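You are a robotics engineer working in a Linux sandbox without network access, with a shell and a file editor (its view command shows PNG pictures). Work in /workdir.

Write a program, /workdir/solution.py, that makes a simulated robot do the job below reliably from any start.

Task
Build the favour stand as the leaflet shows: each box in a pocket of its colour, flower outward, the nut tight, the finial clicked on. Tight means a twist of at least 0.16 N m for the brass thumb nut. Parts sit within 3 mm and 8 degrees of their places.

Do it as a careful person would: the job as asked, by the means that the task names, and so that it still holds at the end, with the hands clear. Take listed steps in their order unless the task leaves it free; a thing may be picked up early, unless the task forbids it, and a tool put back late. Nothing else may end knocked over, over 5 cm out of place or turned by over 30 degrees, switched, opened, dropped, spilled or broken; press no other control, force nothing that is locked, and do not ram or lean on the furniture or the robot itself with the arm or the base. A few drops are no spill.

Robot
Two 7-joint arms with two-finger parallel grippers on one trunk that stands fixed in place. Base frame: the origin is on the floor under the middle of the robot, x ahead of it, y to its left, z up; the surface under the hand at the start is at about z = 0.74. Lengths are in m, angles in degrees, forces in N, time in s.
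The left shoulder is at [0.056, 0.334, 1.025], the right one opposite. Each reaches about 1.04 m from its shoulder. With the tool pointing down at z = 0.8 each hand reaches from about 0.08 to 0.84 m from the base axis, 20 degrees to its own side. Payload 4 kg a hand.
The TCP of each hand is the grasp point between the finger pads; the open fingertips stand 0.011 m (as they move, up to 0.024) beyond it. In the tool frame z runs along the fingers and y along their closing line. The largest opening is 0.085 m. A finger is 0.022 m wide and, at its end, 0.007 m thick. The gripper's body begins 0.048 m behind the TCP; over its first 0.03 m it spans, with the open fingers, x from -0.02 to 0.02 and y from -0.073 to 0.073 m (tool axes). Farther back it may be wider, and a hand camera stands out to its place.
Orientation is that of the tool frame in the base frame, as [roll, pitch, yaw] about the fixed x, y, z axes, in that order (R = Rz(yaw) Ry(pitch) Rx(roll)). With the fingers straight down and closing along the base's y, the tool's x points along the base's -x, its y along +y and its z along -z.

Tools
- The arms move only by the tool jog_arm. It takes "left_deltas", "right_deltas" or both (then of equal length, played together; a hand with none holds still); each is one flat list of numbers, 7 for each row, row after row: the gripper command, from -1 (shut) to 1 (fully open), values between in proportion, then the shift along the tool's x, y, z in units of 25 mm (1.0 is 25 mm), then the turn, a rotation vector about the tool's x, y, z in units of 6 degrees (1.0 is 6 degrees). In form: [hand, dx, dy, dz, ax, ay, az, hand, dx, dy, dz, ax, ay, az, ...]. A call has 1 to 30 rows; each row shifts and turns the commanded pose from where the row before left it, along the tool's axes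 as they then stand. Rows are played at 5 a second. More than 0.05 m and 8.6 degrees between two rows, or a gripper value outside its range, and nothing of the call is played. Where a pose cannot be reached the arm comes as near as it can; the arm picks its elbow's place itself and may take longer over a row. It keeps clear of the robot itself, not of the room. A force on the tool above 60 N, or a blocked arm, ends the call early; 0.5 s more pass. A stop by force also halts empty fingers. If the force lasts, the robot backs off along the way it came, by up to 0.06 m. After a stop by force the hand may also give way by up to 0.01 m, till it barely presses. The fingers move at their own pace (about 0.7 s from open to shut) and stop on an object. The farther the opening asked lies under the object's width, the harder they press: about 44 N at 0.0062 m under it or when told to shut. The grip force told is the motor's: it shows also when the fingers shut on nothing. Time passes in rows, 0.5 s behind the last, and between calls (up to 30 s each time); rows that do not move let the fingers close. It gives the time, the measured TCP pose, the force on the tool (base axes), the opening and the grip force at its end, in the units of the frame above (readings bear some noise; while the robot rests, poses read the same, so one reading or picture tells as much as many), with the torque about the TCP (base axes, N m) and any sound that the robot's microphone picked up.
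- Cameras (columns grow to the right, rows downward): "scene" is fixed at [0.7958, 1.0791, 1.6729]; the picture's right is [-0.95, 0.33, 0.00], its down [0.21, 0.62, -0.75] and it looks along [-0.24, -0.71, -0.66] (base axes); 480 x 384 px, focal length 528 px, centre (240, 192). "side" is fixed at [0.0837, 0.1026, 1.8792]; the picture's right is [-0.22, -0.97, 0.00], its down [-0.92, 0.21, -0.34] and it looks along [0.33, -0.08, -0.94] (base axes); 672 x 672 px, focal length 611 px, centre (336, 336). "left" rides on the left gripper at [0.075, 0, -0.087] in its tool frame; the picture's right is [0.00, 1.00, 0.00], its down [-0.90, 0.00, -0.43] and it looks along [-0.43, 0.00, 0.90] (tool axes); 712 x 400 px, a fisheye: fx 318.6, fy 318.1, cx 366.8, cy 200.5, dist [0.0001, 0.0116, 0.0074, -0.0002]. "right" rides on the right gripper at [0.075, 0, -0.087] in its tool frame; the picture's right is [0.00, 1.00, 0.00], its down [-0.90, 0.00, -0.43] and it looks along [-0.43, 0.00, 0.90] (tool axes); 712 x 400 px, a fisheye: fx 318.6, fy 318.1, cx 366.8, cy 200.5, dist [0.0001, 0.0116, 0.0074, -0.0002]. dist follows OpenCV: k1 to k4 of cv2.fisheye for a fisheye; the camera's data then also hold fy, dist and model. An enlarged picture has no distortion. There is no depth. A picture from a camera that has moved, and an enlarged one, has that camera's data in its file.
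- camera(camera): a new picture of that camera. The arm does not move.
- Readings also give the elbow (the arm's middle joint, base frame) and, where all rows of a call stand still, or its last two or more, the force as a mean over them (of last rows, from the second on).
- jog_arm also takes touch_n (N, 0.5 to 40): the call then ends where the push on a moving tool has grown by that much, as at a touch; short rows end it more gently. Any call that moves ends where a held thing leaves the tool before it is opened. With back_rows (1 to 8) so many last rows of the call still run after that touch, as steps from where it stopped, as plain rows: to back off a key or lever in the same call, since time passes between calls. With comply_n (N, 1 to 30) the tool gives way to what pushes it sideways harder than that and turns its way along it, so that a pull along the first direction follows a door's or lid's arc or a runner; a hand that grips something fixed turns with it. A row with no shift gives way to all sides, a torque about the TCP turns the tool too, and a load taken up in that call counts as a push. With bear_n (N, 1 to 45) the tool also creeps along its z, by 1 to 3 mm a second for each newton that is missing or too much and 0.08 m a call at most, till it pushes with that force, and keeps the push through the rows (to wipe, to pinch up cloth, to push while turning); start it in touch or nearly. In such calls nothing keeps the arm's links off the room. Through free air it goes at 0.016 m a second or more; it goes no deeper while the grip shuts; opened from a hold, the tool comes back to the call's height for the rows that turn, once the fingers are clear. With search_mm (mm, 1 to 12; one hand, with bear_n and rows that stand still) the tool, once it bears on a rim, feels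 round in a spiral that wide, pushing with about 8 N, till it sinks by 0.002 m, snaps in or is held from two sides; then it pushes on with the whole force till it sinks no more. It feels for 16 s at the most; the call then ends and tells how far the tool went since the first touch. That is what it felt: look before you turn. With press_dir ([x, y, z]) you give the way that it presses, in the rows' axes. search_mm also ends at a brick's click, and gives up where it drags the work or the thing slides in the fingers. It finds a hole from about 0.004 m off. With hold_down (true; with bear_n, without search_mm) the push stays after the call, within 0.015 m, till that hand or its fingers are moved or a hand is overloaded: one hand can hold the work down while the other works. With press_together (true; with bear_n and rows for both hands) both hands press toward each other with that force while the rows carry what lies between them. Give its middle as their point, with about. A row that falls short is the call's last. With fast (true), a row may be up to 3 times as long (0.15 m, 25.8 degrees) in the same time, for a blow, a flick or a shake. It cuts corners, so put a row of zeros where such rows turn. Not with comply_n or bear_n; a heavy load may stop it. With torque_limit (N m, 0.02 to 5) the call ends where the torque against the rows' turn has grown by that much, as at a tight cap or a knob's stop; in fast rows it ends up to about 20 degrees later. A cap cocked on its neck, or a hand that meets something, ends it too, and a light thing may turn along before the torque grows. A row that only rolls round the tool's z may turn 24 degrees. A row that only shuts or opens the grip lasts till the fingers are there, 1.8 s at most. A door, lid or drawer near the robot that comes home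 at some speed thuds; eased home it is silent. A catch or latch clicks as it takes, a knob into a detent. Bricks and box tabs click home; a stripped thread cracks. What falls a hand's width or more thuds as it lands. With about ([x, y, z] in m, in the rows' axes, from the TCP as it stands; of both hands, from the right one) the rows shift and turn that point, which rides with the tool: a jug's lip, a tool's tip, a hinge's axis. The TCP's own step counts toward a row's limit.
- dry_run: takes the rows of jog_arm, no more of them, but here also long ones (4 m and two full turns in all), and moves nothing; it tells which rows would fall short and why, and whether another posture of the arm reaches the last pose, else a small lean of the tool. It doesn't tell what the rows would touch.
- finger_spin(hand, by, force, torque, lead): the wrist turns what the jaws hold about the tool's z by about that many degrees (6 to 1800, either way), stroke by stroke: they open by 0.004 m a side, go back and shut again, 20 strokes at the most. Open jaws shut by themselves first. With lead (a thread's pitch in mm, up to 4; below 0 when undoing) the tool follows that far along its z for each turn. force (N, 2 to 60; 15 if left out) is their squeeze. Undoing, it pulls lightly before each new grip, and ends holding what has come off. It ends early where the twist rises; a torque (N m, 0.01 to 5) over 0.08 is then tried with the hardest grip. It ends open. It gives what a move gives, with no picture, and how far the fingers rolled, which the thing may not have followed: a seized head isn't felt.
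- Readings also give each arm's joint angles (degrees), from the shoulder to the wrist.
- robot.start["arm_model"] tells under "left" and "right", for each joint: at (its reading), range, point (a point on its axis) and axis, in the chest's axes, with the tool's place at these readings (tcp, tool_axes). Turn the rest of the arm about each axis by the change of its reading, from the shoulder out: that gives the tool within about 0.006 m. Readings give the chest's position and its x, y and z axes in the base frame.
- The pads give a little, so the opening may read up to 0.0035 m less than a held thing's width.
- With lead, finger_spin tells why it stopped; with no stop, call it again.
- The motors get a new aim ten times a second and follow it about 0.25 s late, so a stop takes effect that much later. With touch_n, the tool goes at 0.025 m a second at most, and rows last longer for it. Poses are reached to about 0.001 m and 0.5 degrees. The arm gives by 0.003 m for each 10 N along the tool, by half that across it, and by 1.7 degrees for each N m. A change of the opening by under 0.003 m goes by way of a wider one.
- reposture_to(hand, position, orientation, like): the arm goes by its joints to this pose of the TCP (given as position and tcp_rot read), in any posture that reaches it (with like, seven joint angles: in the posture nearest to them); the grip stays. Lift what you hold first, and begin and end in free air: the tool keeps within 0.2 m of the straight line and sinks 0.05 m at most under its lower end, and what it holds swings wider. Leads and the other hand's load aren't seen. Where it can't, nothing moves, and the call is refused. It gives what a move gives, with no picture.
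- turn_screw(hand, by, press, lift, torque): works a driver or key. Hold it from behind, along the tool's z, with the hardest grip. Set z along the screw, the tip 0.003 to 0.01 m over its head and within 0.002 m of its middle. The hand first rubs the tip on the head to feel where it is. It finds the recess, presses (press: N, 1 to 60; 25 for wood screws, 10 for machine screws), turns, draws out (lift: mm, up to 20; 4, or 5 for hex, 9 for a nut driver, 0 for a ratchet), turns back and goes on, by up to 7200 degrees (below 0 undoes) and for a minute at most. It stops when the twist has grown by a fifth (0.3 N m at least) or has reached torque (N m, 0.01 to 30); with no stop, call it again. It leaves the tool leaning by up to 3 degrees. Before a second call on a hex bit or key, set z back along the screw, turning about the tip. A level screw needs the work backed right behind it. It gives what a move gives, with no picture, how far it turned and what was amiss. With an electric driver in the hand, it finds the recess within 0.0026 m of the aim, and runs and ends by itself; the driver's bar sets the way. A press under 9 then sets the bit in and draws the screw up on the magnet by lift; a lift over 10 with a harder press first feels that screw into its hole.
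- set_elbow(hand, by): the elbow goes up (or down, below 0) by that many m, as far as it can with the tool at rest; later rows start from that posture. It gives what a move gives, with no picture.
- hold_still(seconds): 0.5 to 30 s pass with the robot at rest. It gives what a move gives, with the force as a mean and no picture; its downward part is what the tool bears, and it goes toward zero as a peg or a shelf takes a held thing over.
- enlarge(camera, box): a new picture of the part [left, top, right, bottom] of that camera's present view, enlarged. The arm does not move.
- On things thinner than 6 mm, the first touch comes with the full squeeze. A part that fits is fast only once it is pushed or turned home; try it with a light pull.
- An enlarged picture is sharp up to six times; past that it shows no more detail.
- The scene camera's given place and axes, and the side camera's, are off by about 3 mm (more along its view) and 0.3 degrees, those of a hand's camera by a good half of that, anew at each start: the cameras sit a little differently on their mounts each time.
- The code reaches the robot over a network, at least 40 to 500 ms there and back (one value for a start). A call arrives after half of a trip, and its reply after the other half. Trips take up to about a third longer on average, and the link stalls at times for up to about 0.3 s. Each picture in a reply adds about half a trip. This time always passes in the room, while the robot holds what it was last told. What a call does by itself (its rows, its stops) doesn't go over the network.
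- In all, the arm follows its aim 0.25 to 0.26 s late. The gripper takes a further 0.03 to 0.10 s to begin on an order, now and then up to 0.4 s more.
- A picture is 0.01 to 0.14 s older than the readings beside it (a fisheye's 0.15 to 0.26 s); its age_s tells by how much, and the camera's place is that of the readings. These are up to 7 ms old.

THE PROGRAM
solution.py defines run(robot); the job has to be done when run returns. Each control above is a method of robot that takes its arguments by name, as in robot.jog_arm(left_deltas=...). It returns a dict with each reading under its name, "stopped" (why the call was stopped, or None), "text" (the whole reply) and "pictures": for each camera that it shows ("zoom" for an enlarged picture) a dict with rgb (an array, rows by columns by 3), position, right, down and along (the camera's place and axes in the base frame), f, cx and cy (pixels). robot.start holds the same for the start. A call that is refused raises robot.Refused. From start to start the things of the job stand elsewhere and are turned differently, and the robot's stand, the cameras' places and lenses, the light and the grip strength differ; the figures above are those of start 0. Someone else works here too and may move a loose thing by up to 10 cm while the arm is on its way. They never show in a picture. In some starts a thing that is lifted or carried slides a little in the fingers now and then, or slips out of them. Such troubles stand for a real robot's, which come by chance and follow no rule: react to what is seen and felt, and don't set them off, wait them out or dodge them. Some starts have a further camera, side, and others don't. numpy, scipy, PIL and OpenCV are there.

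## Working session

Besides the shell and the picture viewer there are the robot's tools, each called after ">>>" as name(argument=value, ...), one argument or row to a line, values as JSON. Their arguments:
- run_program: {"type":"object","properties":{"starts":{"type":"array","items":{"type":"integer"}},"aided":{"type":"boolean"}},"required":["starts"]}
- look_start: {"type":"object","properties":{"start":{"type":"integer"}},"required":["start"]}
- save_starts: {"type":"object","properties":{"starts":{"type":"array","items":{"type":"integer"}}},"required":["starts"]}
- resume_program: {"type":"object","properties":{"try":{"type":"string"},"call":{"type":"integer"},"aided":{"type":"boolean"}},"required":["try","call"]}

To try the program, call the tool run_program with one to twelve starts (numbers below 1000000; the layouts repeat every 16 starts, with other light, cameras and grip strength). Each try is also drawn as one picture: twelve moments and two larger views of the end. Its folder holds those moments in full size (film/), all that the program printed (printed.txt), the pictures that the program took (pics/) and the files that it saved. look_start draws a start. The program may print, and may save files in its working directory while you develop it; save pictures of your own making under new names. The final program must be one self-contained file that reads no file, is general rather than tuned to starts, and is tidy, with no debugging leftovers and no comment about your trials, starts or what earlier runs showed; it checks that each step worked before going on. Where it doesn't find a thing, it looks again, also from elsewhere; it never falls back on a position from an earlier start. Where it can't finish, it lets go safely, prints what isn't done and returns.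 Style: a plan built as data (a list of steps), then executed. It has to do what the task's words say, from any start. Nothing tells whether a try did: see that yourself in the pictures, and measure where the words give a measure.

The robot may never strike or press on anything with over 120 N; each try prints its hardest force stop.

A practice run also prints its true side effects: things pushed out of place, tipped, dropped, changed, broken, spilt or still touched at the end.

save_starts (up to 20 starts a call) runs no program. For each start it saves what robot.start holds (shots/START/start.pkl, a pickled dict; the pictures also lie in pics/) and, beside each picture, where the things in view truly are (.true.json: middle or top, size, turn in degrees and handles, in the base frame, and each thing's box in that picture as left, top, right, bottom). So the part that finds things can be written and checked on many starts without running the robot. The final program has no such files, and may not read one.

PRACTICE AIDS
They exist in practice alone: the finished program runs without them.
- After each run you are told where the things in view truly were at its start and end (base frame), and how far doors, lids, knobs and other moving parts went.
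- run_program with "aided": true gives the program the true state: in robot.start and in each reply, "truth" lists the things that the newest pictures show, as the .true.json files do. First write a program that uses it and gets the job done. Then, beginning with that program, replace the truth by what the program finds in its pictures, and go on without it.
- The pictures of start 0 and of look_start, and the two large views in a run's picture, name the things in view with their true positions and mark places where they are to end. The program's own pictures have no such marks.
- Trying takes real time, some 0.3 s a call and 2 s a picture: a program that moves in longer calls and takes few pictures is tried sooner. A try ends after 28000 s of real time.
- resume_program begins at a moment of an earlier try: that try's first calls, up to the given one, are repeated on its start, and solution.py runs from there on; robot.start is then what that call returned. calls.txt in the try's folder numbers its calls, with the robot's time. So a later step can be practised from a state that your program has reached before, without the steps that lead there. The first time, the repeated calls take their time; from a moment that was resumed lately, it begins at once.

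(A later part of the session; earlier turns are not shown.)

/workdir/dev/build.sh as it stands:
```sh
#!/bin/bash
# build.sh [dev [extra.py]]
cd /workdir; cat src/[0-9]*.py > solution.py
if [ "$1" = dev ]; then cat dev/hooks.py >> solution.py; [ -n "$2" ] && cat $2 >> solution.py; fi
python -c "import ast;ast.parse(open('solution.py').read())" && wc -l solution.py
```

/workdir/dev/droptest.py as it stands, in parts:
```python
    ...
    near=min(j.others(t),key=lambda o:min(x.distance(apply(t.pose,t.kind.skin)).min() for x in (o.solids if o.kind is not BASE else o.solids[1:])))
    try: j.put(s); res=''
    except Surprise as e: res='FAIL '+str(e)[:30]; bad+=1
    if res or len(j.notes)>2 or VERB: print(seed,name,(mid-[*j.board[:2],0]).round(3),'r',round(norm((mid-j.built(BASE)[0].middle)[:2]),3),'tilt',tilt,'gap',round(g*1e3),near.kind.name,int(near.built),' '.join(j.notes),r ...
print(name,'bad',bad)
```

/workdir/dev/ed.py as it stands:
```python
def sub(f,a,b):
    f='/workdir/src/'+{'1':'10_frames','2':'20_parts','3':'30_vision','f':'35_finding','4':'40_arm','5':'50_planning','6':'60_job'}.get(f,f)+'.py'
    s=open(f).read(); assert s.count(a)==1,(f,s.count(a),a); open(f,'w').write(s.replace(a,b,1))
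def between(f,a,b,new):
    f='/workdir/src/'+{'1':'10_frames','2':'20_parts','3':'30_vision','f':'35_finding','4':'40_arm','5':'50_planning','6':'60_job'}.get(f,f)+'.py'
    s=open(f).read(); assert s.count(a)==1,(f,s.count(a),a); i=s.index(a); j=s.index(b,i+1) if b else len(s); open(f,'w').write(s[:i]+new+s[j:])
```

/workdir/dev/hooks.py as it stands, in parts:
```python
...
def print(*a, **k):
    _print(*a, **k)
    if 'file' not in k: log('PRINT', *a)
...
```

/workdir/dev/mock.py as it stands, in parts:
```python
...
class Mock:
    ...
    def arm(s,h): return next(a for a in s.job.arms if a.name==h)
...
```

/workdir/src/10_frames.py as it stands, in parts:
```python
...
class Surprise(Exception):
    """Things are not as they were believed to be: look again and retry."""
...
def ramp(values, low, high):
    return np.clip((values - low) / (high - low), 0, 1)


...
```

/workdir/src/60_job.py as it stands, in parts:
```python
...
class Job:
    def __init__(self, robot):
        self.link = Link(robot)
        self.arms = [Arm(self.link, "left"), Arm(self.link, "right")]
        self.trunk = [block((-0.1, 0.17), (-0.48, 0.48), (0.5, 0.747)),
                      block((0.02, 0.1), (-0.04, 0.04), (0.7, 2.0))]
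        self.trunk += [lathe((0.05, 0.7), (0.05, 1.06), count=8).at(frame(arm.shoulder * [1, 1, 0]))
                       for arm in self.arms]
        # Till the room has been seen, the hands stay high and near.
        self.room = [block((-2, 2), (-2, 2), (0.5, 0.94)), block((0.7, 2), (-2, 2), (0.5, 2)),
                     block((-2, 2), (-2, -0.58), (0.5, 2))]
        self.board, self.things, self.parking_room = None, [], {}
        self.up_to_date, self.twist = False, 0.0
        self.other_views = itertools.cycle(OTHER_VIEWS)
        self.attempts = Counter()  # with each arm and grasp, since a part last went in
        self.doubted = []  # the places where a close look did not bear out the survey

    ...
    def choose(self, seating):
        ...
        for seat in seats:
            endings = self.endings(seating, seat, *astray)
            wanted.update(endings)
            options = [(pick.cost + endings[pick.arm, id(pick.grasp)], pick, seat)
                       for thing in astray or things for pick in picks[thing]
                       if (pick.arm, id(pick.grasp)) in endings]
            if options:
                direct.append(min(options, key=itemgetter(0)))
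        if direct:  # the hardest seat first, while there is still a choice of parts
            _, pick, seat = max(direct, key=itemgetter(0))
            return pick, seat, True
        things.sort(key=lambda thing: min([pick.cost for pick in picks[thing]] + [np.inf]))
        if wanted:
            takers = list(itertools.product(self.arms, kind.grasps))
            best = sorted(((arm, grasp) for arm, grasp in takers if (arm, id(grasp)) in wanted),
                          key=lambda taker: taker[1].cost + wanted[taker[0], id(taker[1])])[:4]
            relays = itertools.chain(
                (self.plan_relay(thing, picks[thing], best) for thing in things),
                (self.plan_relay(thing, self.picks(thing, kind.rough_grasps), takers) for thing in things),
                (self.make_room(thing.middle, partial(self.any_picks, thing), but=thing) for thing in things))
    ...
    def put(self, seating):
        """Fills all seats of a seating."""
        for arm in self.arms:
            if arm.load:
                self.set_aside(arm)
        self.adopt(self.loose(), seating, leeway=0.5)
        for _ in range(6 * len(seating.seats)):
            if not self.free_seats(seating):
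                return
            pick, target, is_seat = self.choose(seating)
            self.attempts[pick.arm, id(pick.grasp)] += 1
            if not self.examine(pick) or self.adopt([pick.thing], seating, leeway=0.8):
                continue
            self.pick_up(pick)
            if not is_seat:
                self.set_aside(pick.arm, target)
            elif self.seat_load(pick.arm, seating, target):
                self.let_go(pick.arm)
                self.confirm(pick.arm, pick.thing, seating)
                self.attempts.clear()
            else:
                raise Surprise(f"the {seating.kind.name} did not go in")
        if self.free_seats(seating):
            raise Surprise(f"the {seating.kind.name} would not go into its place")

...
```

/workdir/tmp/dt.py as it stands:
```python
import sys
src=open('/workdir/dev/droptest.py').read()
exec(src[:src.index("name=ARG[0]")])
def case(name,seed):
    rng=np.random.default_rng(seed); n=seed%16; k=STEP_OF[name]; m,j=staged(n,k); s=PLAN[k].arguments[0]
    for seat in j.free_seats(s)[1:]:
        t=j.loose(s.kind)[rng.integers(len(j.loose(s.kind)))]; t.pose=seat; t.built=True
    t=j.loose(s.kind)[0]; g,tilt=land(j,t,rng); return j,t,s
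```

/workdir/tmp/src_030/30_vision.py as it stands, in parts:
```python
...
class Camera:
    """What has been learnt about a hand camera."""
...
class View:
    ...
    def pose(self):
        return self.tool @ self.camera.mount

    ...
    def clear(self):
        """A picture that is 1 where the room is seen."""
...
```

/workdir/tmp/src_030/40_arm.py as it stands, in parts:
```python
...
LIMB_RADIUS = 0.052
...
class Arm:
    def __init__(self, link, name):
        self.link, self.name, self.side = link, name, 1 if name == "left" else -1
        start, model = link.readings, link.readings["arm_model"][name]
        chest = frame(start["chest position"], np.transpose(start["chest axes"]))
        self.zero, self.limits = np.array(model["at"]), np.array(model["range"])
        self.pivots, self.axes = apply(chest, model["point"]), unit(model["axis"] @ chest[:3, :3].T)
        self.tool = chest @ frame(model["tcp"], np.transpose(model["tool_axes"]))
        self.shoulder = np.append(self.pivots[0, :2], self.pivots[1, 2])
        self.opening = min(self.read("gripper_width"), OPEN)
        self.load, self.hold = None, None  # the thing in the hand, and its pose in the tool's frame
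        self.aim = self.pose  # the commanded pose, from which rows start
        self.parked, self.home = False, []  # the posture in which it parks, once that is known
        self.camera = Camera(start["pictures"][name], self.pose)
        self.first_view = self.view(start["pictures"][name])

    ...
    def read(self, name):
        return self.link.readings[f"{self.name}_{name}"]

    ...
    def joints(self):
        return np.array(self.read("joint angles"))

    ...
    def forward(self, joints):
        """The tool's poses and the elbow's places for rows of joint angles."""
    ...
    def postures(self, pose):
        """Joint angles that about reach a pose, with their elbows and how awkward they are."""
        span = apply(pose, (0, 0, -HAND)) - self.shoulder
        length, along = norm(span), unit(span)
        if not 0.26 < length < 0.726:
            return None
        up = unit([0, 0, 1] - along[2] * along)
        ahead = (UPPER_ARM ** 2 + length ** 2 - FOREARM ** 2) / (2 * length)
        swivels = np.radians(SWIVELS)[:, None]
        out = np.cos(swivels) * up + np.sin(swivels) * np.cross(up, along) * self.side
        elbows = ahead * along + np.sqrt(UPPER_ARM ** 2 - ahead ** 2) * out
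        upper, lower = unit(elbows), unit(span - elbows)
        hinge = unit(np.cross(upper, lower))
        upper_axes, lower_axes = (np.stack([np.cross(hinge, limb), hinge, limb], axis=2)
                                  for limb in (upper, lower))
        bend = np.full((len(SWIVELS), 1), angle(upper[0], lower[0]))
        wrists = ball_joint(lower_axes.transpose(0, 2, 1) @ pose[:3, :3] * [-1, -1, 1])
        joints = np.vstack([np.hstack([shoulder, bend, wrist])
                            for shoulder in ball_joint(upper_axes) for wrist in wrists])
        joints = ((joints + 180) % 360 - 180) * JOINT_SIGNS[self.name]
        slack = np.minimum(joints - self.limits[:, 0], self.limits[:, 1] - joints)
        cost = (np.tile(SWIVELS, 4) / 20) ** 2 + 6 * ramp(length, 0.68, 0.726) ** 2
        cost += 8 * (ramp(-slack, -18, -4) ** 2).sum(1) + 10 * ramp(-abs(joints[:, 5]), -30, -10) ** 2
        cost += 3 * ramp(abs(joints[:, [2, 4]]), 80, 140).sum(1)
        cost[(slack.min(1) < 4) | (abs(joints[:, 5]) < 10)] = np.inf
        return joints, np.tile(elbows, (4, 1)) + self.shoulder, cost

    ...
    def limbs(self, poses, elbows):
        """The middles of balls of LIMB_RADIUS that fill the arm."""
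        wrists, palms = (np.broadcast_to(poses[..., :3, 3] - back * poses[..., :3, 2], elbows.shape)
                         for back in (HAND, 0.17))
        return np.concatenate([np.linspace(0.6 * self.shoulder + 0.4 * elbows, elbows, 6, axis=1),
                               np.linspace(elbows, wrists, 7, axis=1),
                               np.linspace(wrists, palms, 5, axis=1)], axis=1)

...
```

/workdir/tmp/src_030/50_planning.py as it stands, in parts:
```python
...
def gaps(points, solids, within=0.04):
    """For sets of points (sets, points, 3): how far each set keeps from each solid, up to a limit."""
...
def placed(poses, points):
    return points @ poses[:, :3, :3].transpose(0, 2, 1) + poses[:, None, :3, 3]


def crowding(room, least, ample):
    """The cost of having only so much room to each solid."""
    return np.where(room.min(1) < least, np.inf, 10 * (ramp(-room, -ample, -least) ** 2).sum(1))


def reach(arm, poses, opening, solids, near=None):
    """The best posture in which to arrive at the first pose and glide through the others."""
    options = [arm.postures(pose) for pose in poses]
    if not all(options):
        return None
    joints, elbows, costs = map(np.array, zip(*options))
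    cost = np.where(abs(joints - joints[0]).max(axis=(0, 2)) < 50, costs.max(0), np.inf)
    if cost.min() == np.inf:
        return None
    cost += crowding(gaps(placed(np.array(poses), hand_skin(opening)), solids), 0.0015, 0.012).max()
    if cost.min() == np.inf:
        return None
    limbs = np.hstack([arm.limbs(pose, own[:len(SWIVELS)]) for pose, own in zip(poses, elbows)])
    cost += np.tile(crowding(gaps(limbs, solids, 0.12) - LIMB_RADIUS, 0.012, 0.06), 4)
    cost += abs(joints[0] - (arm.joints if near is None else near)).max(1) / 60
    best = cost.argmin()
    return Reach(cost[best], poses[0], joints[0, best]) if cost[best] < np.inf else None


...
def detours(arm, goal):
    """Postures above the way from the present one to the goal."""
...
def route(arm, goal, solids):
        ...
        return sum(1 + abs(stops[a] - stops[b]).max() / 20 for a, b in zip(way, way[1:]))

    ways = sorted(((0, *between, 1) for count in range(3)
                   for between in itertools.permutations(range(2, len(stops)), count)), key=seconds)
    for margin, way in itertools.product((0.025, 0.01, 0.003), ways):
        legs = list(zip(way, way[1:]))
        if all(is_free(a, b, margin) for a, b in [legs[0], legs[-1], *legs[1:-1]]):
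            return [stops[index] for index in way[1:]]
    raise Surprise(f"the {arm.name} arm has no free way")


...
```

```bash
cd /workdir; cat > tmp/t1.py <<'EOF'
exec(open('/workdir/tmp/dt.py').read())
_route=route
def route(arm,goal,solids):
    try: return _route(arm,goal,solids)
    except Surprise:
        print('from',arm.joints.round(),arm.pose[:3,3],arm.pose[:3,2],'to',goal.round(),arm.forward(goal[None])[0][0][:3,3],arm.forward(goal[None])[0][0][:3,2],'load',bool(arm.load))
        st=[arm.joints,goal,*detours(arm,goal)]
        def room(a,b):
            path=np.linspace(a,b,25); poses,el=arm.forward(path)
            h=gaps(placed(poses,arm.skin),solids); l=gaps(arm.limbs(poses,el),solids,0.1)-LIMB_RADIUS
            r=np.minimum(h,l); i=np.unravel_index(r.argmin(),r.shape); return f"{r.min()*1e3:.0f}@{i[0]}s{i[1]}{'h' if h.min()<l.min() else 'l'}"
        print('ends',room(st[0],st[0]),room(goal,goal))
        for s in st[2:]: print('  ',s.round(),room(st[0],s),room(s,goal))
        raise
for name,seed in (('pillar',10),('pink',4),('pink',9)):
    j,t,s=case(name,seed); k=t.kind
    try: j.put(s)
    except Surprise as e: print(e)
EOF
dev/py tmp/t1.py
```

```text
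from [-10. -19.   0. 122.  -5.  52.  13.] [0.36 0.36 1.07] [ 0.423 -0.    -0.906] to [ 68.  80. -46.  40. -81. -72. -98.] [ 0.403 -0.413  0.811] [ 0.726 -0.206 -0.656] load False
ends 40@0s0h 9@0s25h
   [-10. -19.   0. 122.  -5.  52.  13.] 40@0s0h -76@20s36l
   [-10. -20.   0. 113.  -5.  62.  11.] 40@0s0h -76@20s36l
   [-13. -30.   0. 118.  -6.  68.  14.] 40@0s0h -72@20s36l
   [-82. -44.   2. 121. -24. 100.  79.] -47@24s9l -57@22s36l
   [-10. -19.   0. 100.  -4.  74.  10.] 40@0s0h -74@20s36l
   [-13. -29.   0. 105.  -6.  80.  13.] 40@0s0h -74@21s36l
   [-82. -41.   2. 107. -25. 110.  75.] -35@24s9l -57@22s36l
   [-10. -16.   0.  83.  -4.  88.   9.] 40@0s0h -70@20s36l
   [-13. -25.   0.  88.  -5.  93.  12.] 40@0s0h -76@21s36l
   [ 15.  33. -50.  75. -84. -20.  10.] 40@0s0h -68@17s36l
   [  2.  27. -62.  89. -72. -22.  -3.] 40@0s0h -64@18s36l
   [-28.  21. -93. 107. -68. -26. -12.] 40@0s0h -48@19s36l
   [ 58.  27.  27.  64. -47.  18. -59.] 40@0s0h -94@15s36l
   [ 84.  25.  64.  79. -81.  26. -34.] 40@0s0h -101@12s36l
   [-61. -19. -80.  97. -86.  28. -24.] 40@0s0h -61@21s36l
   [ 43.  28.   0.  46.  -3.  30. -93.] 40@0s0h -110@17s36l
   [ 43.  16.   0.  63.  -3.  24. -92.] 40@0s0h -107@17s36l
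   [ 43.   1.   0.  82.  -5.  21. -91.] 40@0s0h -104@18s36l
   [ 71.  72. -32.  40. -97. -69. -94.] -79@21s36l 9@24s25h
   [  74.   60.  -17.   65. -104.  -60. -109.] -30@21s36l -16@11s11l
   [  85.   48.    0.   91. -107.  -48. -125.] -61@24s9l -61@0s9l
   [  72.   68.  -32.   37. -100.  -72.  -87.] -93@22s36l -3@0s36h
   [  74.   55.  -18.   62. -109.  -64. -101.] -51@22s36l -10@13s11l
   [  72.   43.  -22.   89. -103.  -62. -119.] -17@24s9l -30@14s11l
   [  74.   65.  -32.   27. -104.  -78.  -77.] -107@23s36l -59@0s36l
   [  74.   50.  -19.   56. -114.  -69.  -91.] -53@23s36h -40@0s36h
   [  71.   37.  -24.   84. -110.  -67. -107.] -28@24s9l -28@0s9l
the left arm has no free way
from [-17.  51.  19.  88.   1.  80.  25.] [ 0.336 -0.549  0.828] [-0.636  0.096 -0.766] to [ 117.   65.   33.  100.   56.   50. -147.] [0.295 0.141 0.828] [ 0.94   0.    -0.342] load True
ends 40@0s0h 28@0s9l
   [-10. -19.   0. 122.  -5.  52.  13.] 40@0s0h -76@19s9l
   [-16.  47.  21.  86.   2.  86.  26.] 40@0s0h -85@19s9l
   [-11.  40.  23. 101.   1.  78.  25.] 40@0s0h -85@19s9l
   [-22.  30.  -0. 122.  10.  68.   7.] 40@0s0h -77@19s9l
   [-28.  39.  -0.  82.  12.  96.  16.] 40@0s0h -79@20s9l
   [-26.  32.  -0.  97.  11.  90.  14.] 40@0s0h -78@20s9l
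   [-22.  21.  -0. 117.   9.  81.   9.] 40@0s0h -75@20s9l
   [-15.  36.  24.  75.   5. 106.  30.] 40@0s0h -82@19s9l
   [-26.  26.  -0.  90.  11. 102.  16.] 40@0s0h -78@20s9l
   [-22.  13.  -0. 110.   9.  96.  12.] 40@0s0h -76@19s9l
   [ 46.  52.  19.  94.  34.  72. -63.] 36@24s25l -85@15s9l
   [ 53.  48.  21. 106.  33.  67. -69.] 24@24s25l -80@15s9l
   [ 49.  41.  -0. 123.  37.  69. -91.] 40@0s0h -75@14s9l
   [ 48.  45.  21.  92.  34.  78. -57.] 40@0s0h -76@15s9l
   [ 55.  40.  24. 104.  33.  75. -63.] 40@0s0h -79@13s9l
   [ 49.  31.  -0. 121.  35.  79. -84.] 40@0s0h -87@15s9l
   [ 49.  38.  24.  88.  35.  86. -49.] 40@0s0h -80@14s9l
   [ 39.  30.  -0. 100.  41.  92. -65.] 40@0s0h -83@16s9l
   [ 49.  21.  -0. 116.  34.  91. -75.] 40@0s0h -80@15s9l
   [ 108.   56.   18.  101.   66.   62. -150.] -75@21s9l -2@0s9l
   [ 115.   53.   19.  112.   65.   61. -158.] -80@20s9l -11@0s9l
   [ 140.   57.   36.  127.   50.   46. -158.] -81@23s9l -89@2s9l
   [ 110.   48.   20.  101.   64.   65. -141.] -80@21s9l -10@0s9l
   [ 117.   44.   22.  112.   63.   64. -148.] -84@20s9l -10@0s9l
   [ 131.   40.   24.  127.   57.   64. -158.] -89@19s9l -88@2s9l
   [ 112.   39.   23.   98.   62.   69. -130.] -78@21s9l -16@0s9l
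   [ 102.   32.   -0.  110.   68.   81. -142.] -86@22s9l -34@0s9l
   [ 114.   25.   -0.  124.   60.   84. -152.] -81@20s9l -89@3s9l
the right arm has no free way
from [ 62.  67. -32.  53.  70.  85.  61.] [0.43  0.231 0.836] [ 0.603 -0.223 -0.766] to [ 122.   73.   47.   90.   36.   45. -128.] [0.299 0.189 0.828] [ 0.94   0.    -0.342] load True
ends 17@0s35l 39@0s10l
   [-10. -19.   0. 122.  -5.  52.  13.] -6@2s35l -80@18s9l
   [ 67.  60. -17.  52.  55.  82.  68.] -2@24s35l -84@10s9l
   [ 66.  52. -19.  72.  56.  77.  57.] 17@0s35l -86@11s9l
   [80. 40. -0. 96. 46. 62. 51.] -35@24s9l -82@7s9l
   [ 68.  57. -17.  46.  54.  88.  74.] -25@24s35l -90@10s9l
   [ 66.  47. -20.  68.  54.  83.  63.] 16@1s35l -79@11s9l
   [80. 33. -0. 92. 43. 69. 59.] -34@24s9l -88@7s9l
   [ 69.  55. -17.  35.  54.  97.  84.] -36@15s35l -90@10s9l
   [ 67.  43. -20.  60.  53.  91.  72.] 4@12s35l -75@10s9l
   [80. 28. -0. 85. 40. 79. 67.] -38@24s9l -87@8s9l
   [ 89.  65.  -0.  73.  58.  71. -33.] -79@24s9l -86@1s9l
   [ 92.  59.  -0.  89.  59.  67. -44.] -82@22s9l -81@0s9l
   [ 98.  54.  -0. 109.  60.  62. -59.] -74@17s9l -53@0s9l
   [ 89.  58.  -0.  74.  56.  74. -28.] -74@24s9l -81@3s9l
   [ 92.  52.  -0.  89.  57.  71. -37.] -89@23s9l -88@0s9l
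   [ 98.  44.  -0. 109.  56.  67. -51.] -83@18s9l -54@0s9l
   [ 89.  51.  -0.  72.  54.  79. -20.] -78@24s9l -87@2s9l
   [ 92.  44.  -0.  87.  54.  76. -29.] -87@24s9l -87@0s9l
   [ 98.  35.  -0. 107.  53.  73. -41.] -84@17s9l -51@0s9l
   [ 106.   59.   18.   90.   64.   65. -143.] -88@16s9l -11@0s9l
   [ 112.   55.   18.  103.   64.   63. -151.] -84@14s9l 15@0s9l
   [ 135.   57.   36.  120.   50.   49. -153.] -84@9s9l -62@0s9l
   [ 107.   51.   19.   91.   62.   67. -135.] -76@14s9l -10@0s9l
   [ 114.   47.   21.  103.   62.   66. -143.] -76@14s9l 8@0s9l
   [ 126.   42.   23.  120.   58.   65. -153.] -75@11s9l -63@0s9l
   [ 108.   44.   21.   88.   61.   71. -125.] -88@15s9l -16@0s9l
   [ 116.   38.   24.  101.   60.   70. -132.] -91@13s9l 2@0s9l
   [ 110.   29.   -0.  117.   63.   84. -148.] -85@14s9l -67@0s9l
the right arm has no free way
```

```bash
cd /workdir; cat > tmp/e1.py <<'EOF'
from ed import *
sub('4','''        cost += 3 * ramp(abs(joints[:, [2, 4]]), 80, 140).sum(1)
''','''        cost += 3 * ramp(abs(joints[:, [2, 4]]), 80, 140).sum(1) + 30 * ramp(joints[:, 0], 85, 115)
        for shunned in self.shunned:
            cost += 30 * (abs(joints - shunned).max(1) < 40)
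''')
sub('4','''        self.camera = Camera(''','''        self.shunned = []  # postures to which no way was found
        self.camera = Camera(''')
sub('5','''    raise Surprise(f"the {arm.name} arm has no free way")''','''    arm.shunned.append(goal)
    raise Surprise(f"the {arm.name} arm has no free way")''')
sub('6','''        if direct:  # the hardest seat first, while there is still a choice of parts
            _, pick, seat = max(direct, key=itemgetter(0))
            return pick, seat, True
''','''        if direct:  # the hardest seat first, while there is still a choice of parts
            cost, pick, seat = max(direct, key=itemgetter(0))
            return pick, seat, True
''') if 0 else None
EOF
PYTHONPATH=dev dev/py tmp/e1.py; dev/build.sh dev
python3 - <<'EOF'
f='/workdir/dev/droptest.py'; s=open(f).read()
s=s.replace("""    try: j.put(s); res=''
    except Surprise as e: res='FAIL '+str(e)[:30]; bad+=1
""","""    for tr in range(4):
        try: j.put(s); res=''; break
        except Surprise as e:
            res='FAIL '+str(e)[:30]; j.notes.append('!')
            if 'free way' not in res: break
    bad+=bool(res)
""")
open(f,'w').write(s)
EOF
(dev/py dev/droptest.py pillar 10, > tmp/d1.txt 2>&1;  dev/py dev/plantest.py 0 1 2 3 4 5 6 7 >> tmp/d1.txt 2>&1 &  dev/py dev/droptest.py pink 4,9,5,23,29 > tmp/d2.txt 2>&1; dev/py dev/plantest.py 8 9 10 11 12 13 14 15 >> tmp/d2.txt 2>&1; wait); cat tmp/d1.txt tmp/d2.txt | cut -c1-260
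```

```text
2160 solution.py
10 pillar [ 0.04  -0.327  0.764] r 0.326 tilt 90 gap 2 upper tier 0 pilL0:46 ! pilL0:46 ! pilL0:54 ! pilL0:59 ! FAIL the left arm has no free way 26s
pillar bad 1
The nut holds a twist of 0.30 N m.
0 sim 710 cpu 28 calls 242 bluL13:2 bluL12:1 bluL1:3 bluL12:6 minR12:3 minL14:2 minL1:2 minL22:5 pilR0:2 tieR0:1 colR0:3 nutR2:10 pinR13:2 pinR2:2 pinL12:1 pinL13:4 finR0:1
The nut holds a twist of 0.30 N m.
1 sim 747 cpu 31 calls 244 bluL12:3 bluL12:6 bluL13:6 bluL11:10 minL12:1 minL1:3 minR1:3 minL22:4 pilR0:2 tieR3:1 colR0:5 nutR2:10 pinL0:3 pinR20:3 pinR20:3 pinR11:22 finR1:7
The nut holds a twist of 0.30 N m.
2 sim 736 cpu 30 calls 241 bluL12:1 bluL14:1 bluL12:3 bluL12:2 minL12:3 minL12:4 minL12:10 minL9:9 pilL0:3 tieL2:2 colL0:2 nutR2:16 pinR12:2 pinR2:2 pinR12:3 pinL1:4 finL1:5
The nut holds a twist of 0.30 N m.
3 sim 718 cpu 30 calls 240 bluL14:2 bluL12:3 bluL12:1 bluL1:2 minR12:2 minL14:2 minL3:3 minL12:6 pilR0:3 tieR4:1 colR0:2 nutR2:9 pinR12:1 pinR0:2 pinR14:4 pinL12:1 finL0:1
The nut holds a twist of 0.30 N m.
4 sim 709 cpu 30 calls 244 bluL12:1 bluL12:2 bluL1:4 bluR15:5 minL12:1 minL14:3 minL14:2 minL18:3 pilR0:2 tieR0:1 colR0:2 nutR2:10 pinR0:3 pinR12:2 pinR4:3 pinR6:6 finR0:2
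The nut holds a twist of 0.30 N m.
5 sim 760 cpu 24 calls 254 bluL13:2 bluL13:3 bluL12:1 bluL12:4 minL15:6 minL3:2 minL16:2 minL18:6 pilR0:2 tieR5:1 colR0:2 nutR2:12 pinL12:3 pinR17:5 pinL13:12 pinL21:15>RELAY pinL12:2 finL1:5
The nut holds a twist of 0.30 N m.
6 sim 788 cpu 24 calls 264 bluL13:2 bluL12:1 bluL1:2 bluL33:14>RELAY bluL12:1 minL13:2 minL12:2 minL1:2 minL30:23>RELAY minL14:2 pilR1:12 tieR0:1 colR0:1 nutR2:7 pinR0:1 pinR17:6 pinR22:7 pinL4:3 finR1:5
The nut holds a twist of 0.30 N m.
7 sim 740 cpu 29 calls 243 bluL12:1 bluL12:1 bluL14:2 bluL12:2 minR12:2 minL14:2 minL1:2 minL14:2 pilR0:2 tieR2:1 colR1:11 nutR2:10 pinR0:4 pinR12:1 pinL0:1 pinL0:4 finR1:6
4 pink [-0.06  -0.492  0.748] r 0.496 tilt 110 gap 50 blue box 1 pinR31:14>RELAY ! ! ! ! FAIL the right arm has no free way 56s
9 pink [-0.105 -0.171  0.756] r 0.211 tilt 110 gap 50 mint box 1 pinL53:24>RELAY pinR27:33>RELAY ! ! ! ! FAIL the right arm has no free way 70s
5 pink [-0.026 -0.204  0.756] r 0.249 tilt 110 gap 50 mint box 1 pinR50:21>RELAY pinL28:30>RELAY pinL29:14>RELAY pinL15:3  5s
23 pink [-0.061 -0.161  0.756] r 0.178 tilt 110 gap 30 mint box 1 pinR56:22>RELAY pinL25:17>RELAY pinL12:2  5s
29 pink [-0.132 -0.082  0.756] r 0.177 tilt 110 gap 31 mint box 1 pinR47:22>RELAY pinL31:19>RELAY pinR12:1  6s
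pink bad 2
The nut holds a twist of 0.30 N m.
8 sim 746 cpu 25 calls 247 bluR13:10 bluR26:17 bluL1:2 bluL18:4 minR13:2 minR1:3 minL3:2 minL16:2 pilR0:3 tieR5:1 colR0:1 nutR2:13 pinR13:4 pinR2:3 pinR5:3 pinR20:10 finR0:1
The nut holds a twist of 0.30 N m.
9 sim 736 cpu 32 calls 243 bluL12:1 bluL1:2 bluL12:2 bluL1:3 minL12:3 minL1:3 minR3:9 minL13:10 pilR0:2 tieR0:1 colR0:5 nutR2:9 pinR0:4 pinR12:2 pinL14:6 pinL0:8 finL0:10
The nut holds a twist of 0.30 N m.
10 sim 731 cpu 33 calls 259 bluL12:1 bluL1:3 bluL12:2 bluL13:3 minL12:4 minL14:7 minL12:10 minR12:8 pilR1:9 tieR3:1 colR0:6 nutR2:11 pinR2:3 pinR13:2 pinR0:2 pinR10:8>RELAY pinR0:2 finR0:2
The nut holds a twist of 0.30 N m.
11 sim 746 cpu 28 calls 255 bluR12:1 bluR12:4 bluL12:1 bluL13:2>RELAY bluR12:2 minR1:3 minR12:4 minR22:14 minL14:2 pilR0:2 tieR5:1 colR0:2 nutR2:9 pinR14:2 pinR0:1 pinR0:4 pinR0:3 finR0:3
The nut holds a twist of 0.30 N m.
12 sim 737 cpu 31 calls 244 bluR14:2 bluL12:2 bluL18:7 bluL13:8 minL12:2 minL12:2 minL1:3 minL1:6 pilR0:2 tieR1:1 colR0:3 nutR2:11 pinR0:4 pinR7:4 pinR17:5 pinR6:12 finR1:6
The nut holds a twist of 0.30 N m.
13 sim 714 cpu 26 calls 242 bluL12:1 bluL12:1 bluL12:4 bluL1:3 minL1:3 minL12:1 minL12:1 minL20:4 pilR1:9 tieR1:1 colR0:1 nutR2:10 pinL0:2 pinR0:2 pinL0:3 pinR20:4 finR0:1
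The nut holds a twist of 0.30 N m.
14 sim 771 cpu 32 calls 250 bluL14:2 bluL12:2 bluR1:3 bluL20:9 minR12:3 minR12:5 minL12:11 minR15:7 pilR0:1 tieR5:1 colR0:2 nutR2:10 pinL5:4 pinR2:3 pinR12:3 pinR6:7 finR0:2
The nut holds a twist of 0.30 N m.
15 sim 704 cpu 28 calls 240 bluL12:1 bluL12:4 bluL18:3 bluL12:3 minL12:1 minL12:1 minL12:2 minL1:2 pilR1:11 tieR1:0 colR0:6 nutR2:11 pinR1:4 pinR12:1 pinL18:2 pinL4:7 finL0:2
```

```bash
cd /workdir; cat > tmp/e1.py <<'EOF'
from ed import *
sub('4',''' + 30 * ramp(joints[:, 0], 85, 115)
        for shunned in self.shunned:
            cost += 30 * (abs(joints - shunned).max(1) < 40)
''','''
''')
sub('4','''        cost[(slack.min(1) < 4) | (abs(joints[:, 5]) < 10)] = np.inf''','''        cost[(slack.min(1) < 4) | (abs(joints[:, 5]) < 10) | (joints[:, 0] > 95)] = np.inf''')
sub('5','''    if cost.min() == np.inf:
        return None
    cost += crowding(gaps(placed(np.array(poses)''','''    for shunned in arm.shunned if len(poses) > 1 else ():
        cost[abs(joints[0] - shunned).max(1) < 40] = np.inf
    if cost.min() == np.inf:
        return None
    cost += crowding(gaps(placed(np.array(poses)''')
sub('4','''# postures to which no way was found''','''# postures to which no way was found, since it last put a part in''')
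sub('6','''                self.attempts.clear()
''','''                self.attempts.clear()
                for arm in self.arms:
                    arm.shunned.clear()
''')
sub('4',''', since it last put a part in''',''', since a part last went in''')
EOF
PYTHONPATH=dev dev/py tmp/e1.py; dev/build.sh dev
( (dev/py dev/droptest.py pillar 10,;  dev/py dev/droptest.py collar 0 24; dev/py dev/droptest.py blue 0 24;  dev/py dev/droptest.py finial 0 16) > tmp/d1.txt 2>&1 &  (dev/py dev/droptest.py pink 4,9,5,23,29;  dev/py dev/droptest.py mint 0 24;  dev/py dev/droptest.py tier 0 12; dev/py dev/droptest.py nut 0 16) > tmp/d2.txt 2>&1; wait); cat tmp/d1.txt tmp/d2.txt | cut -c1-200
```

```text
2162 solution.py
10 pillar [ 0.04  -0.327  0.764] r 0.326 tilt 90 gap 2 upper tier 0 pilL0:46 ! pilL0:46 ! pilL0:54 ! pilL0:59 ! FAIL the left arm has no free way 26s
pillar bad 1
6 collar [0.028 0.073 0.782] r 0.073 tilt 0 gap 1 blue box 1 ! FAIL no way was found to bring the  2s
14 collar [0.036 0.037 0.778] r 0.037 tilt 90 gap 5 long pillar 1 ! FAIL no way was found to bring the  4s
collar bad 2
4 blue [0.106 0.089 0.77 ] r 0.124 tilt 110 gap 33 blue box 1 bluL56:22>RELAY bluR25:19>RELAY bluR12:4  3s
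6 blue [0.046 0.197 0.756] r 0.198 tilt 110 gap 46 blue box 1 bluL27:13>RELAY bluL29:23>RELAY bluL13:2  5s
7 blue [0.085 0.146 0.756] r 0.162 tilt 110 gap 28 blue box 1 bluL50:22>RELAY bluL27:16>RELAY bluL13:6  4s
8 blue [0.073 0.191 0.771] r 0.183 tilt 90 gap 50 mint box 0 bluL62:22>RELAY(6s) bluR45:15>RELAY bluL1:2  8s
9 blue [0.2   0.05  0.748] r 0.187 tilt 110 gap 2 mint box 0 bluR51:39>RELAY bluL29:21>RELAY bluL12:1  5s
11 blue [-0.031  0.103  0.756] r 0.161 tilt 110 gap 32 blue box 1 ! FAIL no way was found to bring the  0s
12 blue [0.103 0.193 0.771] r 0.211 tilt 90 gap 50 blue box 1 bluL62:21>RELAY(6s) bluL37:14>RELAY bluL1:4  8s
15 blue [0.256 0.127 0.748] r 0.268 tilt 110 gap 15 blue box 1 bluL52:25>RELAY bluR27:22>RELAY ! bluL27:13>RELAY bluL29:18>RELAY bluL12:1  21s
17 blue [0.302 0.274 0.748] r 0.389 tilt 110 gap 47 mint box 0 bluL51:24>RELAY bluR29:35>RELAY bluR12:3  3s
18 blue [0.262 0.502 0.748] r 0.557 tilt 110 gap 50 mint box 0 bluL51:34>RELAY bluR29:27>RELAY bluL14:4  8s
19 blue [0.196 0.238 0.763] r 0.294 tilt 90 gap 9 mint box 0 minL1:7>RELAY bluL62:21>RELAY bluL62:20>RELAY bluL61:21>RELAY bluL37:13>RELAY bluL12:3  16s
21 blue [-0.132  0.352  0.756] r 0.419 tilt 110 gap 2 mint box 0 minL20:4>RELAY bluL25:21>RELAY bluL13:2  5s
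blue bad 1
0 finial [-0.018 -0.526  0.755] r 0.533 tilt 110 gap 50 blue box 1 ! FAIL no way was found to bring the  1s
1 finial [ 0.013 -0.026  0.777] r 0.031 tilt 150 gap 2 long pillar 1 ! FAIL no way was found to bring the  1s
4 finial [-0.054 -0.008  0.777] r 0.077 tilt 150 gap 2 blue box 1 ! FAIL no way was found to bring the  1s
6 finial [ 0.01  -0.144  0.763] r 0.145 tilt 110 gap 12 blue box 1 ! FAIL no way was found to bring the  1s
7 finial [-0.075 -0.133  0.763] r 0.161 tilt 110 gap 20 mint box 1 ! FAIL no way was found to bring the  1s
9 finial [-0.029  0.1    0.777] r 0.112 tilt 150 gap 2 mint box 1 ! FAIL no way was found to bring the  1s
10 finial [0.075 0.054 0.774] r 0.074 tilt 80 gap 1 mint box 1 ! FAIL no way was found to bring the  1s
11 finial [-0.047 -0.037  0.763] r 0.146 tilt 150 gap 17 mint box 1 ! FAIL no way was found to bring the  0s
12 finial [-0.114 -0.104  0.763] r 0.169 tilt 150 gap 31 mint box 1 ! FAIL no way was found to bring the  1s
13 finial [-0.018 -0.188  0.763] r 0.194 tilt 150 gap 50 blue box 1 ! FAIL no way was found to bring the  1s
14 finial [0.233 0.017 0.755] r 0.209 tilt 150 gap 50 blue box 1 ! FAIL no way was found to bring the  1s
finial bad 11
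4 pink [-0.06  -0.492  0.748] r 0.496 tilt 110 gap 50 blue box 1 pinR31:14>RELAY ! ! pinR31:12>RELAY pinL31:13>RELAY pinL25:19>RELAY pinL12:2  36s
9 pink [-0.105 -0.171  0.756] r 0.211 tilt 110 gap 50 mint box 1 pinL53:24>RELAY pinR27:33>RELAY ! ! pinR29:21>RELAY pinR12:3  50s
5 pink [-0.026 -0.204  0.756] r 0.249 tilt 110 gap 50 mint box 1 pinR50:21>RELAY pinL28:30>RELAY pinL29:14>RELAY pinL15:3  6s
23 pink [-0.061 -0.161  0.756] r 0.178 tilt 110 gap 30 mint box 1 pinR56:22>RELAY pinL25:17>RELAY pinL12:2  5s
29 pink [-0.132 -0.082  0.756] r 0.177 tilt 110 gap 31 mint box 1 pinR47:22>RELAY pinL31:19>RELAY pinR12:1  6s
pink bad 0
1 mint [0.048 0.052 0.785] r 0.055 tilt 90 gap 11 blue box 1 minR64:30>RELAY minL65:21>RELAY minR37:17>RELAY minR12:3  13s
4 mint [0.003 0.048 0.77 ] r 0.055 tilt 110 gap 1 mint box 1 ! FAIL no way was found to bring the  1s
5 mint [-0.123  0.381  0.756] r 0.438 tilt 110 gap 50 blue box 1 minL27:12>RELAY minL29:17>RELAY minL12:1  4s
11 mint [0.011 0.134 0.756] r 0.156 tilt 110 gap 50 blue box 1 ! FAIL no way was found to bring the  1s
mint bad 2
tier bad 0
0 nut [ 0.064 -0.435  0.763] r 0.428 tilt 90 gap 50 pink box 0 ! FAIL no way was found to bring the  1s
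1 nut [-0.035 -0.231  0.763] r 0.242 tilt 90 gap 1 pink box 0 ! FAIL no way was found to bring the  1s
4 nut [ 0.059 -0.145  0.763] r 0.146 tilt 90 gap 16 blue box 1 ! FAIL no way was found to bring the  0s
6 nut [-0.018 -0.143  0.763] r 0.149 tilt 90 gap 19 blue box 1 ! FAIL no way was found to bring the  0s
7 nut [-0.02  -0.152  0.763] r 0.154 tilt 90 gap 29 blue box 1 ! FAIL no way was found to bring the  0s
9 nut [ 0.044 -0.058  0.777] r 0.061 tilt 90 gap 19 blue box 1 ! FAIL no way was found to bring the  1s
10 nut [ 0.03  -0.033  0.767] r 0.032 tilt 0 gap 1 long pillar 1 ! FAIL no way was found to bring the  1s
12 nut [ 0.055 -0.334  0.763] r 0.336 tilt 90 gap 50 pink box 0 ! FAIL no way was found to bring the  1s
13 nut [ 0.083 -0.034  0.777] r 0.071 tilt 90 gap 12 mint box 1 ! FAIL no way was found to bring the  0s
14 nut [-0.108 -0.366  0.763] r 0.391 tilt 90 gap 50 pink box 0 ! FAIL no way was found to bring the  0s
15 nut [ 0.128 -0.22   0.763] r 0.246 tilt 90 gap 50 pink box 0 ! FAIL no way was found to bring the  0s
nut bad 11
```

```bash
cd /workdir; diff <(cat tmp/src_030/*.py) <(cat src/*.py) | head -220
```

```text
15c15
< from functools import lru_cache
---
> from functools import lru_cache, partial
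276a277,281
>         # For a box that has fallen on a slope, and for one that stands on an end.
>         self.rough_grasps += [grasp((0, 0, 0.0135), 0.004, 0.046, pitch, side, 20)
>                               for side in yaws(180) for pitch in (-130, -110, -90, 90, 110, 130)]
>         self.rough_grasps += [grasp((0, 0, 0.006), 0, 0.0336, pitch, side, 20)
>                               for side in yaws(90)[1::2] for pitch in (-115, -90, -70, 70, 90, 115)]
289a295,297
>         self.rough_grasps = [grasp((0, 0, z), 0.007, 0.032, pitch, cost=10)
>                              for z in (length - 0.008, length / 2) for pitch in (-115, -90, -62, 90, 115)]
>         self.rough_grasps += [grasp(self.middle, 0.007, length, 0, turn("x", 90), 14)]
1012a1021
>         self.shunned = []  # postures to which no way was found, since a part last went in
1089c1098
<         cost[(slack.min(1) < 4) | (abs(joints[:, 5]) < 10)] = np.inf
---
>         cost[(slack.min(1) < 4) | (abs(joints[:, 5]) < 10) | (joints[:, 0] > 95)] = np.inf
1258a1268,1269
>     for shunned in arm.shunned if len(poses) > 1 else ():
>         cost[abs(joints[0] - shunned).max(1) < 40] = np.inf
1316a1328
>     arm.shunned.append(goal)
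1412a1425,1430
> def laid(kind, attitude):
>     """The pose in which a part, turned like this, lies on the floor with its middle over the origin."""
>     lowest = apply(attitude, kind.skin)[:, 2].min()
>     return frame(-np.append(apply(attitude, kind.middle)[:2], lowest)) @ attitude
> 
> 
1650c1668
<     def picks(self, thing, grasps):
---
>     def picks(self, thing, grasps, *ignored):
1653c1671
<             obstacles = self.obstacles(arm, thing)
---
>             obstacles = self.obstacles(arm, thing, *ignored)
1681,1682c1699,1700
<     def plan_relay(self, thing, picks, wanted):
<         """A pick, and a place on the board from which one of the wanted grasps can take over.
---
>     def plan_relay(self, thing, picks, takers=()):
>         """A pick, and a place on the board from which one of the takers (arm, grasp) can take over.
1684c1702
<         Failing that, a place where the thing at least lies in a better way.
---
>         Failing that, a place where the thing at least lies in a better way or has more room.
1688,1704c1706,1720
<         takers = [(arm, grasp) for arm in self.arms for grasp in kind.grasps if (arm, id(grasp)) in wanted]
<         takers.sort(key=lambda taker: taker[1].cost + wanted[taker[0], id(taker[1])])
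<         for rest, spot in itertools.product(kind.rests, self.free_spots(thing)[:12]):
<             lying = shift(z=-apply(rest, kind.skin)[:, 2].min()) @ rest
<             lying = frame(-apply(lying, kind.middle) * [1, 1, 0]) @ lying
<             options = []
<             for yaw, pick in itertools.product(yaws(30), sorted(picks, key=lambda pick: pick.cost)[:6]):
<                 target = frame(spot) @ yaw @ lying
<                 place = plan_lay(pick.arm, inv(pick.grasp.pose), pick.grasp.width, target, obstacles[pick.arm])
<                 if place:
<                     options.append((pick.cost + place.cost, pick, target))
<             for _, pick, target in sorted(options, key=lambda option: option[0]):
<                 fallback = fallback or (pick, target)
<                 if not takers or any(plan_pick(arm, Thing(kind, target), grasp, obstacles[arm])
<                                      for arm, grasp in takers[:4]):
<                     return pick, target
<             if fallback and rest is not kind.rests[0]:
---
>         picks, spots = sorted(picks, key=lambda pick: pick.cost)[:8], self.free_spots(thing)[:12]
>         for rest in kind.rests + [None]:  # in the end, as it lies now
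>             for spot in spots:
>                 options = []
>                 for pick, yaw in itertools.product(picks, yaws(30)):
>                     target = frame(spot) @ yaw @ laid(kind, thing.pose @ pick.symmetry if rest is None else rest)
>                     place = plan_lay(pick.arm, inv(pick.grasp.pose), pick.grasp.width, target, obstacles[pick.arm])
>                     if place:
>                         options.append((pick.cost + place.cost, pick, target))
>                 for _, pick, target in sorted(options, key=itemgetter(0))[:24]:
>                     fallback = fallback or (pick, target)
>                     if not takers or any(plan_pick(arm, Thing(kind, target), grasp, obstacles[arm])
>                                          for arm, grasp in takers):
>                         return pick, target
>             if fallback:
1707a1724,1741
>     def any_picks(self, thing, *ignored):
>         return self.picks(thing, thing.kind.grasps, *ignored) or self.picks(thing, thing.kind.rough_grasps, *ignored)
> 
>     def make_room(self, place, is_enough, but=None):
>         """A relay for a loose thing that is in the way at a place.
> 
>         is_enough tells whether there would be room without the things that it is given.
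>         """
>         def distance(thing):
>             return min(solid.distance(place) for solid in thing.solids)
> 
>         near = sorted((thing for thing in self.loose() if thing is not but and distance(thing) < 0.15), key=distance)
>         groups = itertools.chain(([thing] for thing in near), (near[:count] for count in range(2, len(near) + 1)))
>         for thing in itertools.chain.from_iterable(group for group in groups if is_enough(*group)):
>             if relay := self.plan_relay(thing, self.any_picks(thing)):
>                 return relay
>         return None
> 
1710c1744
<         things = self.loose(seating.kind)
---
>         kind, things, seats = seating.kind, self.loose(seating.kind), self.free_seats(seating)
1712,1713c1746,1747
<             raise Surprise(f"no {seating.kind.name} was found")
<         picks = {thing: self.picks(thing, thing.kind.grasps) for thing in things}
---
>             raise Surprise(f"no {kind.name} was found")
>         picks = {thing: self.picks(thing, kind.grasps) for thing in things}
1716c1750
<         for seat in self.free_seats(seating):
---
>         for seat in seats:
1723c1757
<                 direct.append(min(options, key=lambda option: option[0]))
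---
>                 direct.append(min(options, key=itemgetter(0)))
1725c1759
<             _, pick, seat = max(direct, key=lambda option: option[0])
---
>             _, pick, seat = max(direct, key=itemgetter(0))
1727,1739c1761,1774
<         for thing in sorted(things, key=lambda thing: min([pick.cost for pick in picks[thing]] + [np.inf])):
<             picks[thing] = picks[thing] or self.picks(thing, thing.kind.rough_grasps)
<             relay = picks[thing] and wanted and self.plan_relay(thing, picks[thing], wanted)
<             if relay:
<                 return (*relay, False)
<         # Something is in the way: move the nearest loose thing aside.
<         focus = things[0].middle if wanted else self.free_seats(seating)[0][:3, 3]
<         for thing in sorted(self.loose(), key=lambda thing: norm(thing.middle - focus)):
<             if (thing is not things[0] or not wanted) and norm(thing.middle - focus) < 0.15:
<                 relay = self.plan_relay(thing, self.picks(thing, thing.kind.grasps), {})
<                 if relay:
<                     return (*relay, False)
<         raise Surprise(f"no way was found to bring the {seating.kind.name} to its place")
---
>         things.sort(key=lambda thing: min([pick.cost for pick in picks[thing]] + [np.inf]))
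>         if wanted:
>             takers = list(itertools.product(self.arms, kind.grasps))
>             best = sorted(((arm, grasp) for arm, grasp in takers if (arm, id(grasp)) in wanted),
>                           key=lambda taker: taker[1].cost + wanted[taker[0], id(taker[1])])[:4]
>             relays = itertools.chain(
>                 (self.plan_relay(thing, picks[thing], best) for thing in things),
>                 (self.plan_relay(thing, self.picks(thing, kind.rough_grasps), takers) for thing in things),
>                 (self.make_room(thing.middle, partial(self.any_picks, thing), but=thing) for thing in things))
>         else:
>             relays = (self.make_room(seat[:3, 3], partial(self.endings, seating, seat, *astray)) for seat in seats)
>         for relay in filter(None, relays):
>             return (*relay, False)
>         raise Surprise(f"no way was found to bring the {kind.name} to its place")
1796c1831
<             relay = self.plan_relay(thing, [Pick(0, arm, thing, None, grasp, None, None)], {})
---
>             relay = self.plan_relay(thing, [Pick(0, arm, thing, np.eye(4), grasp, None, None)])
1912a1948,1949
>                 for arm in self.arms:
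>                     arm.shunned.clear()
```

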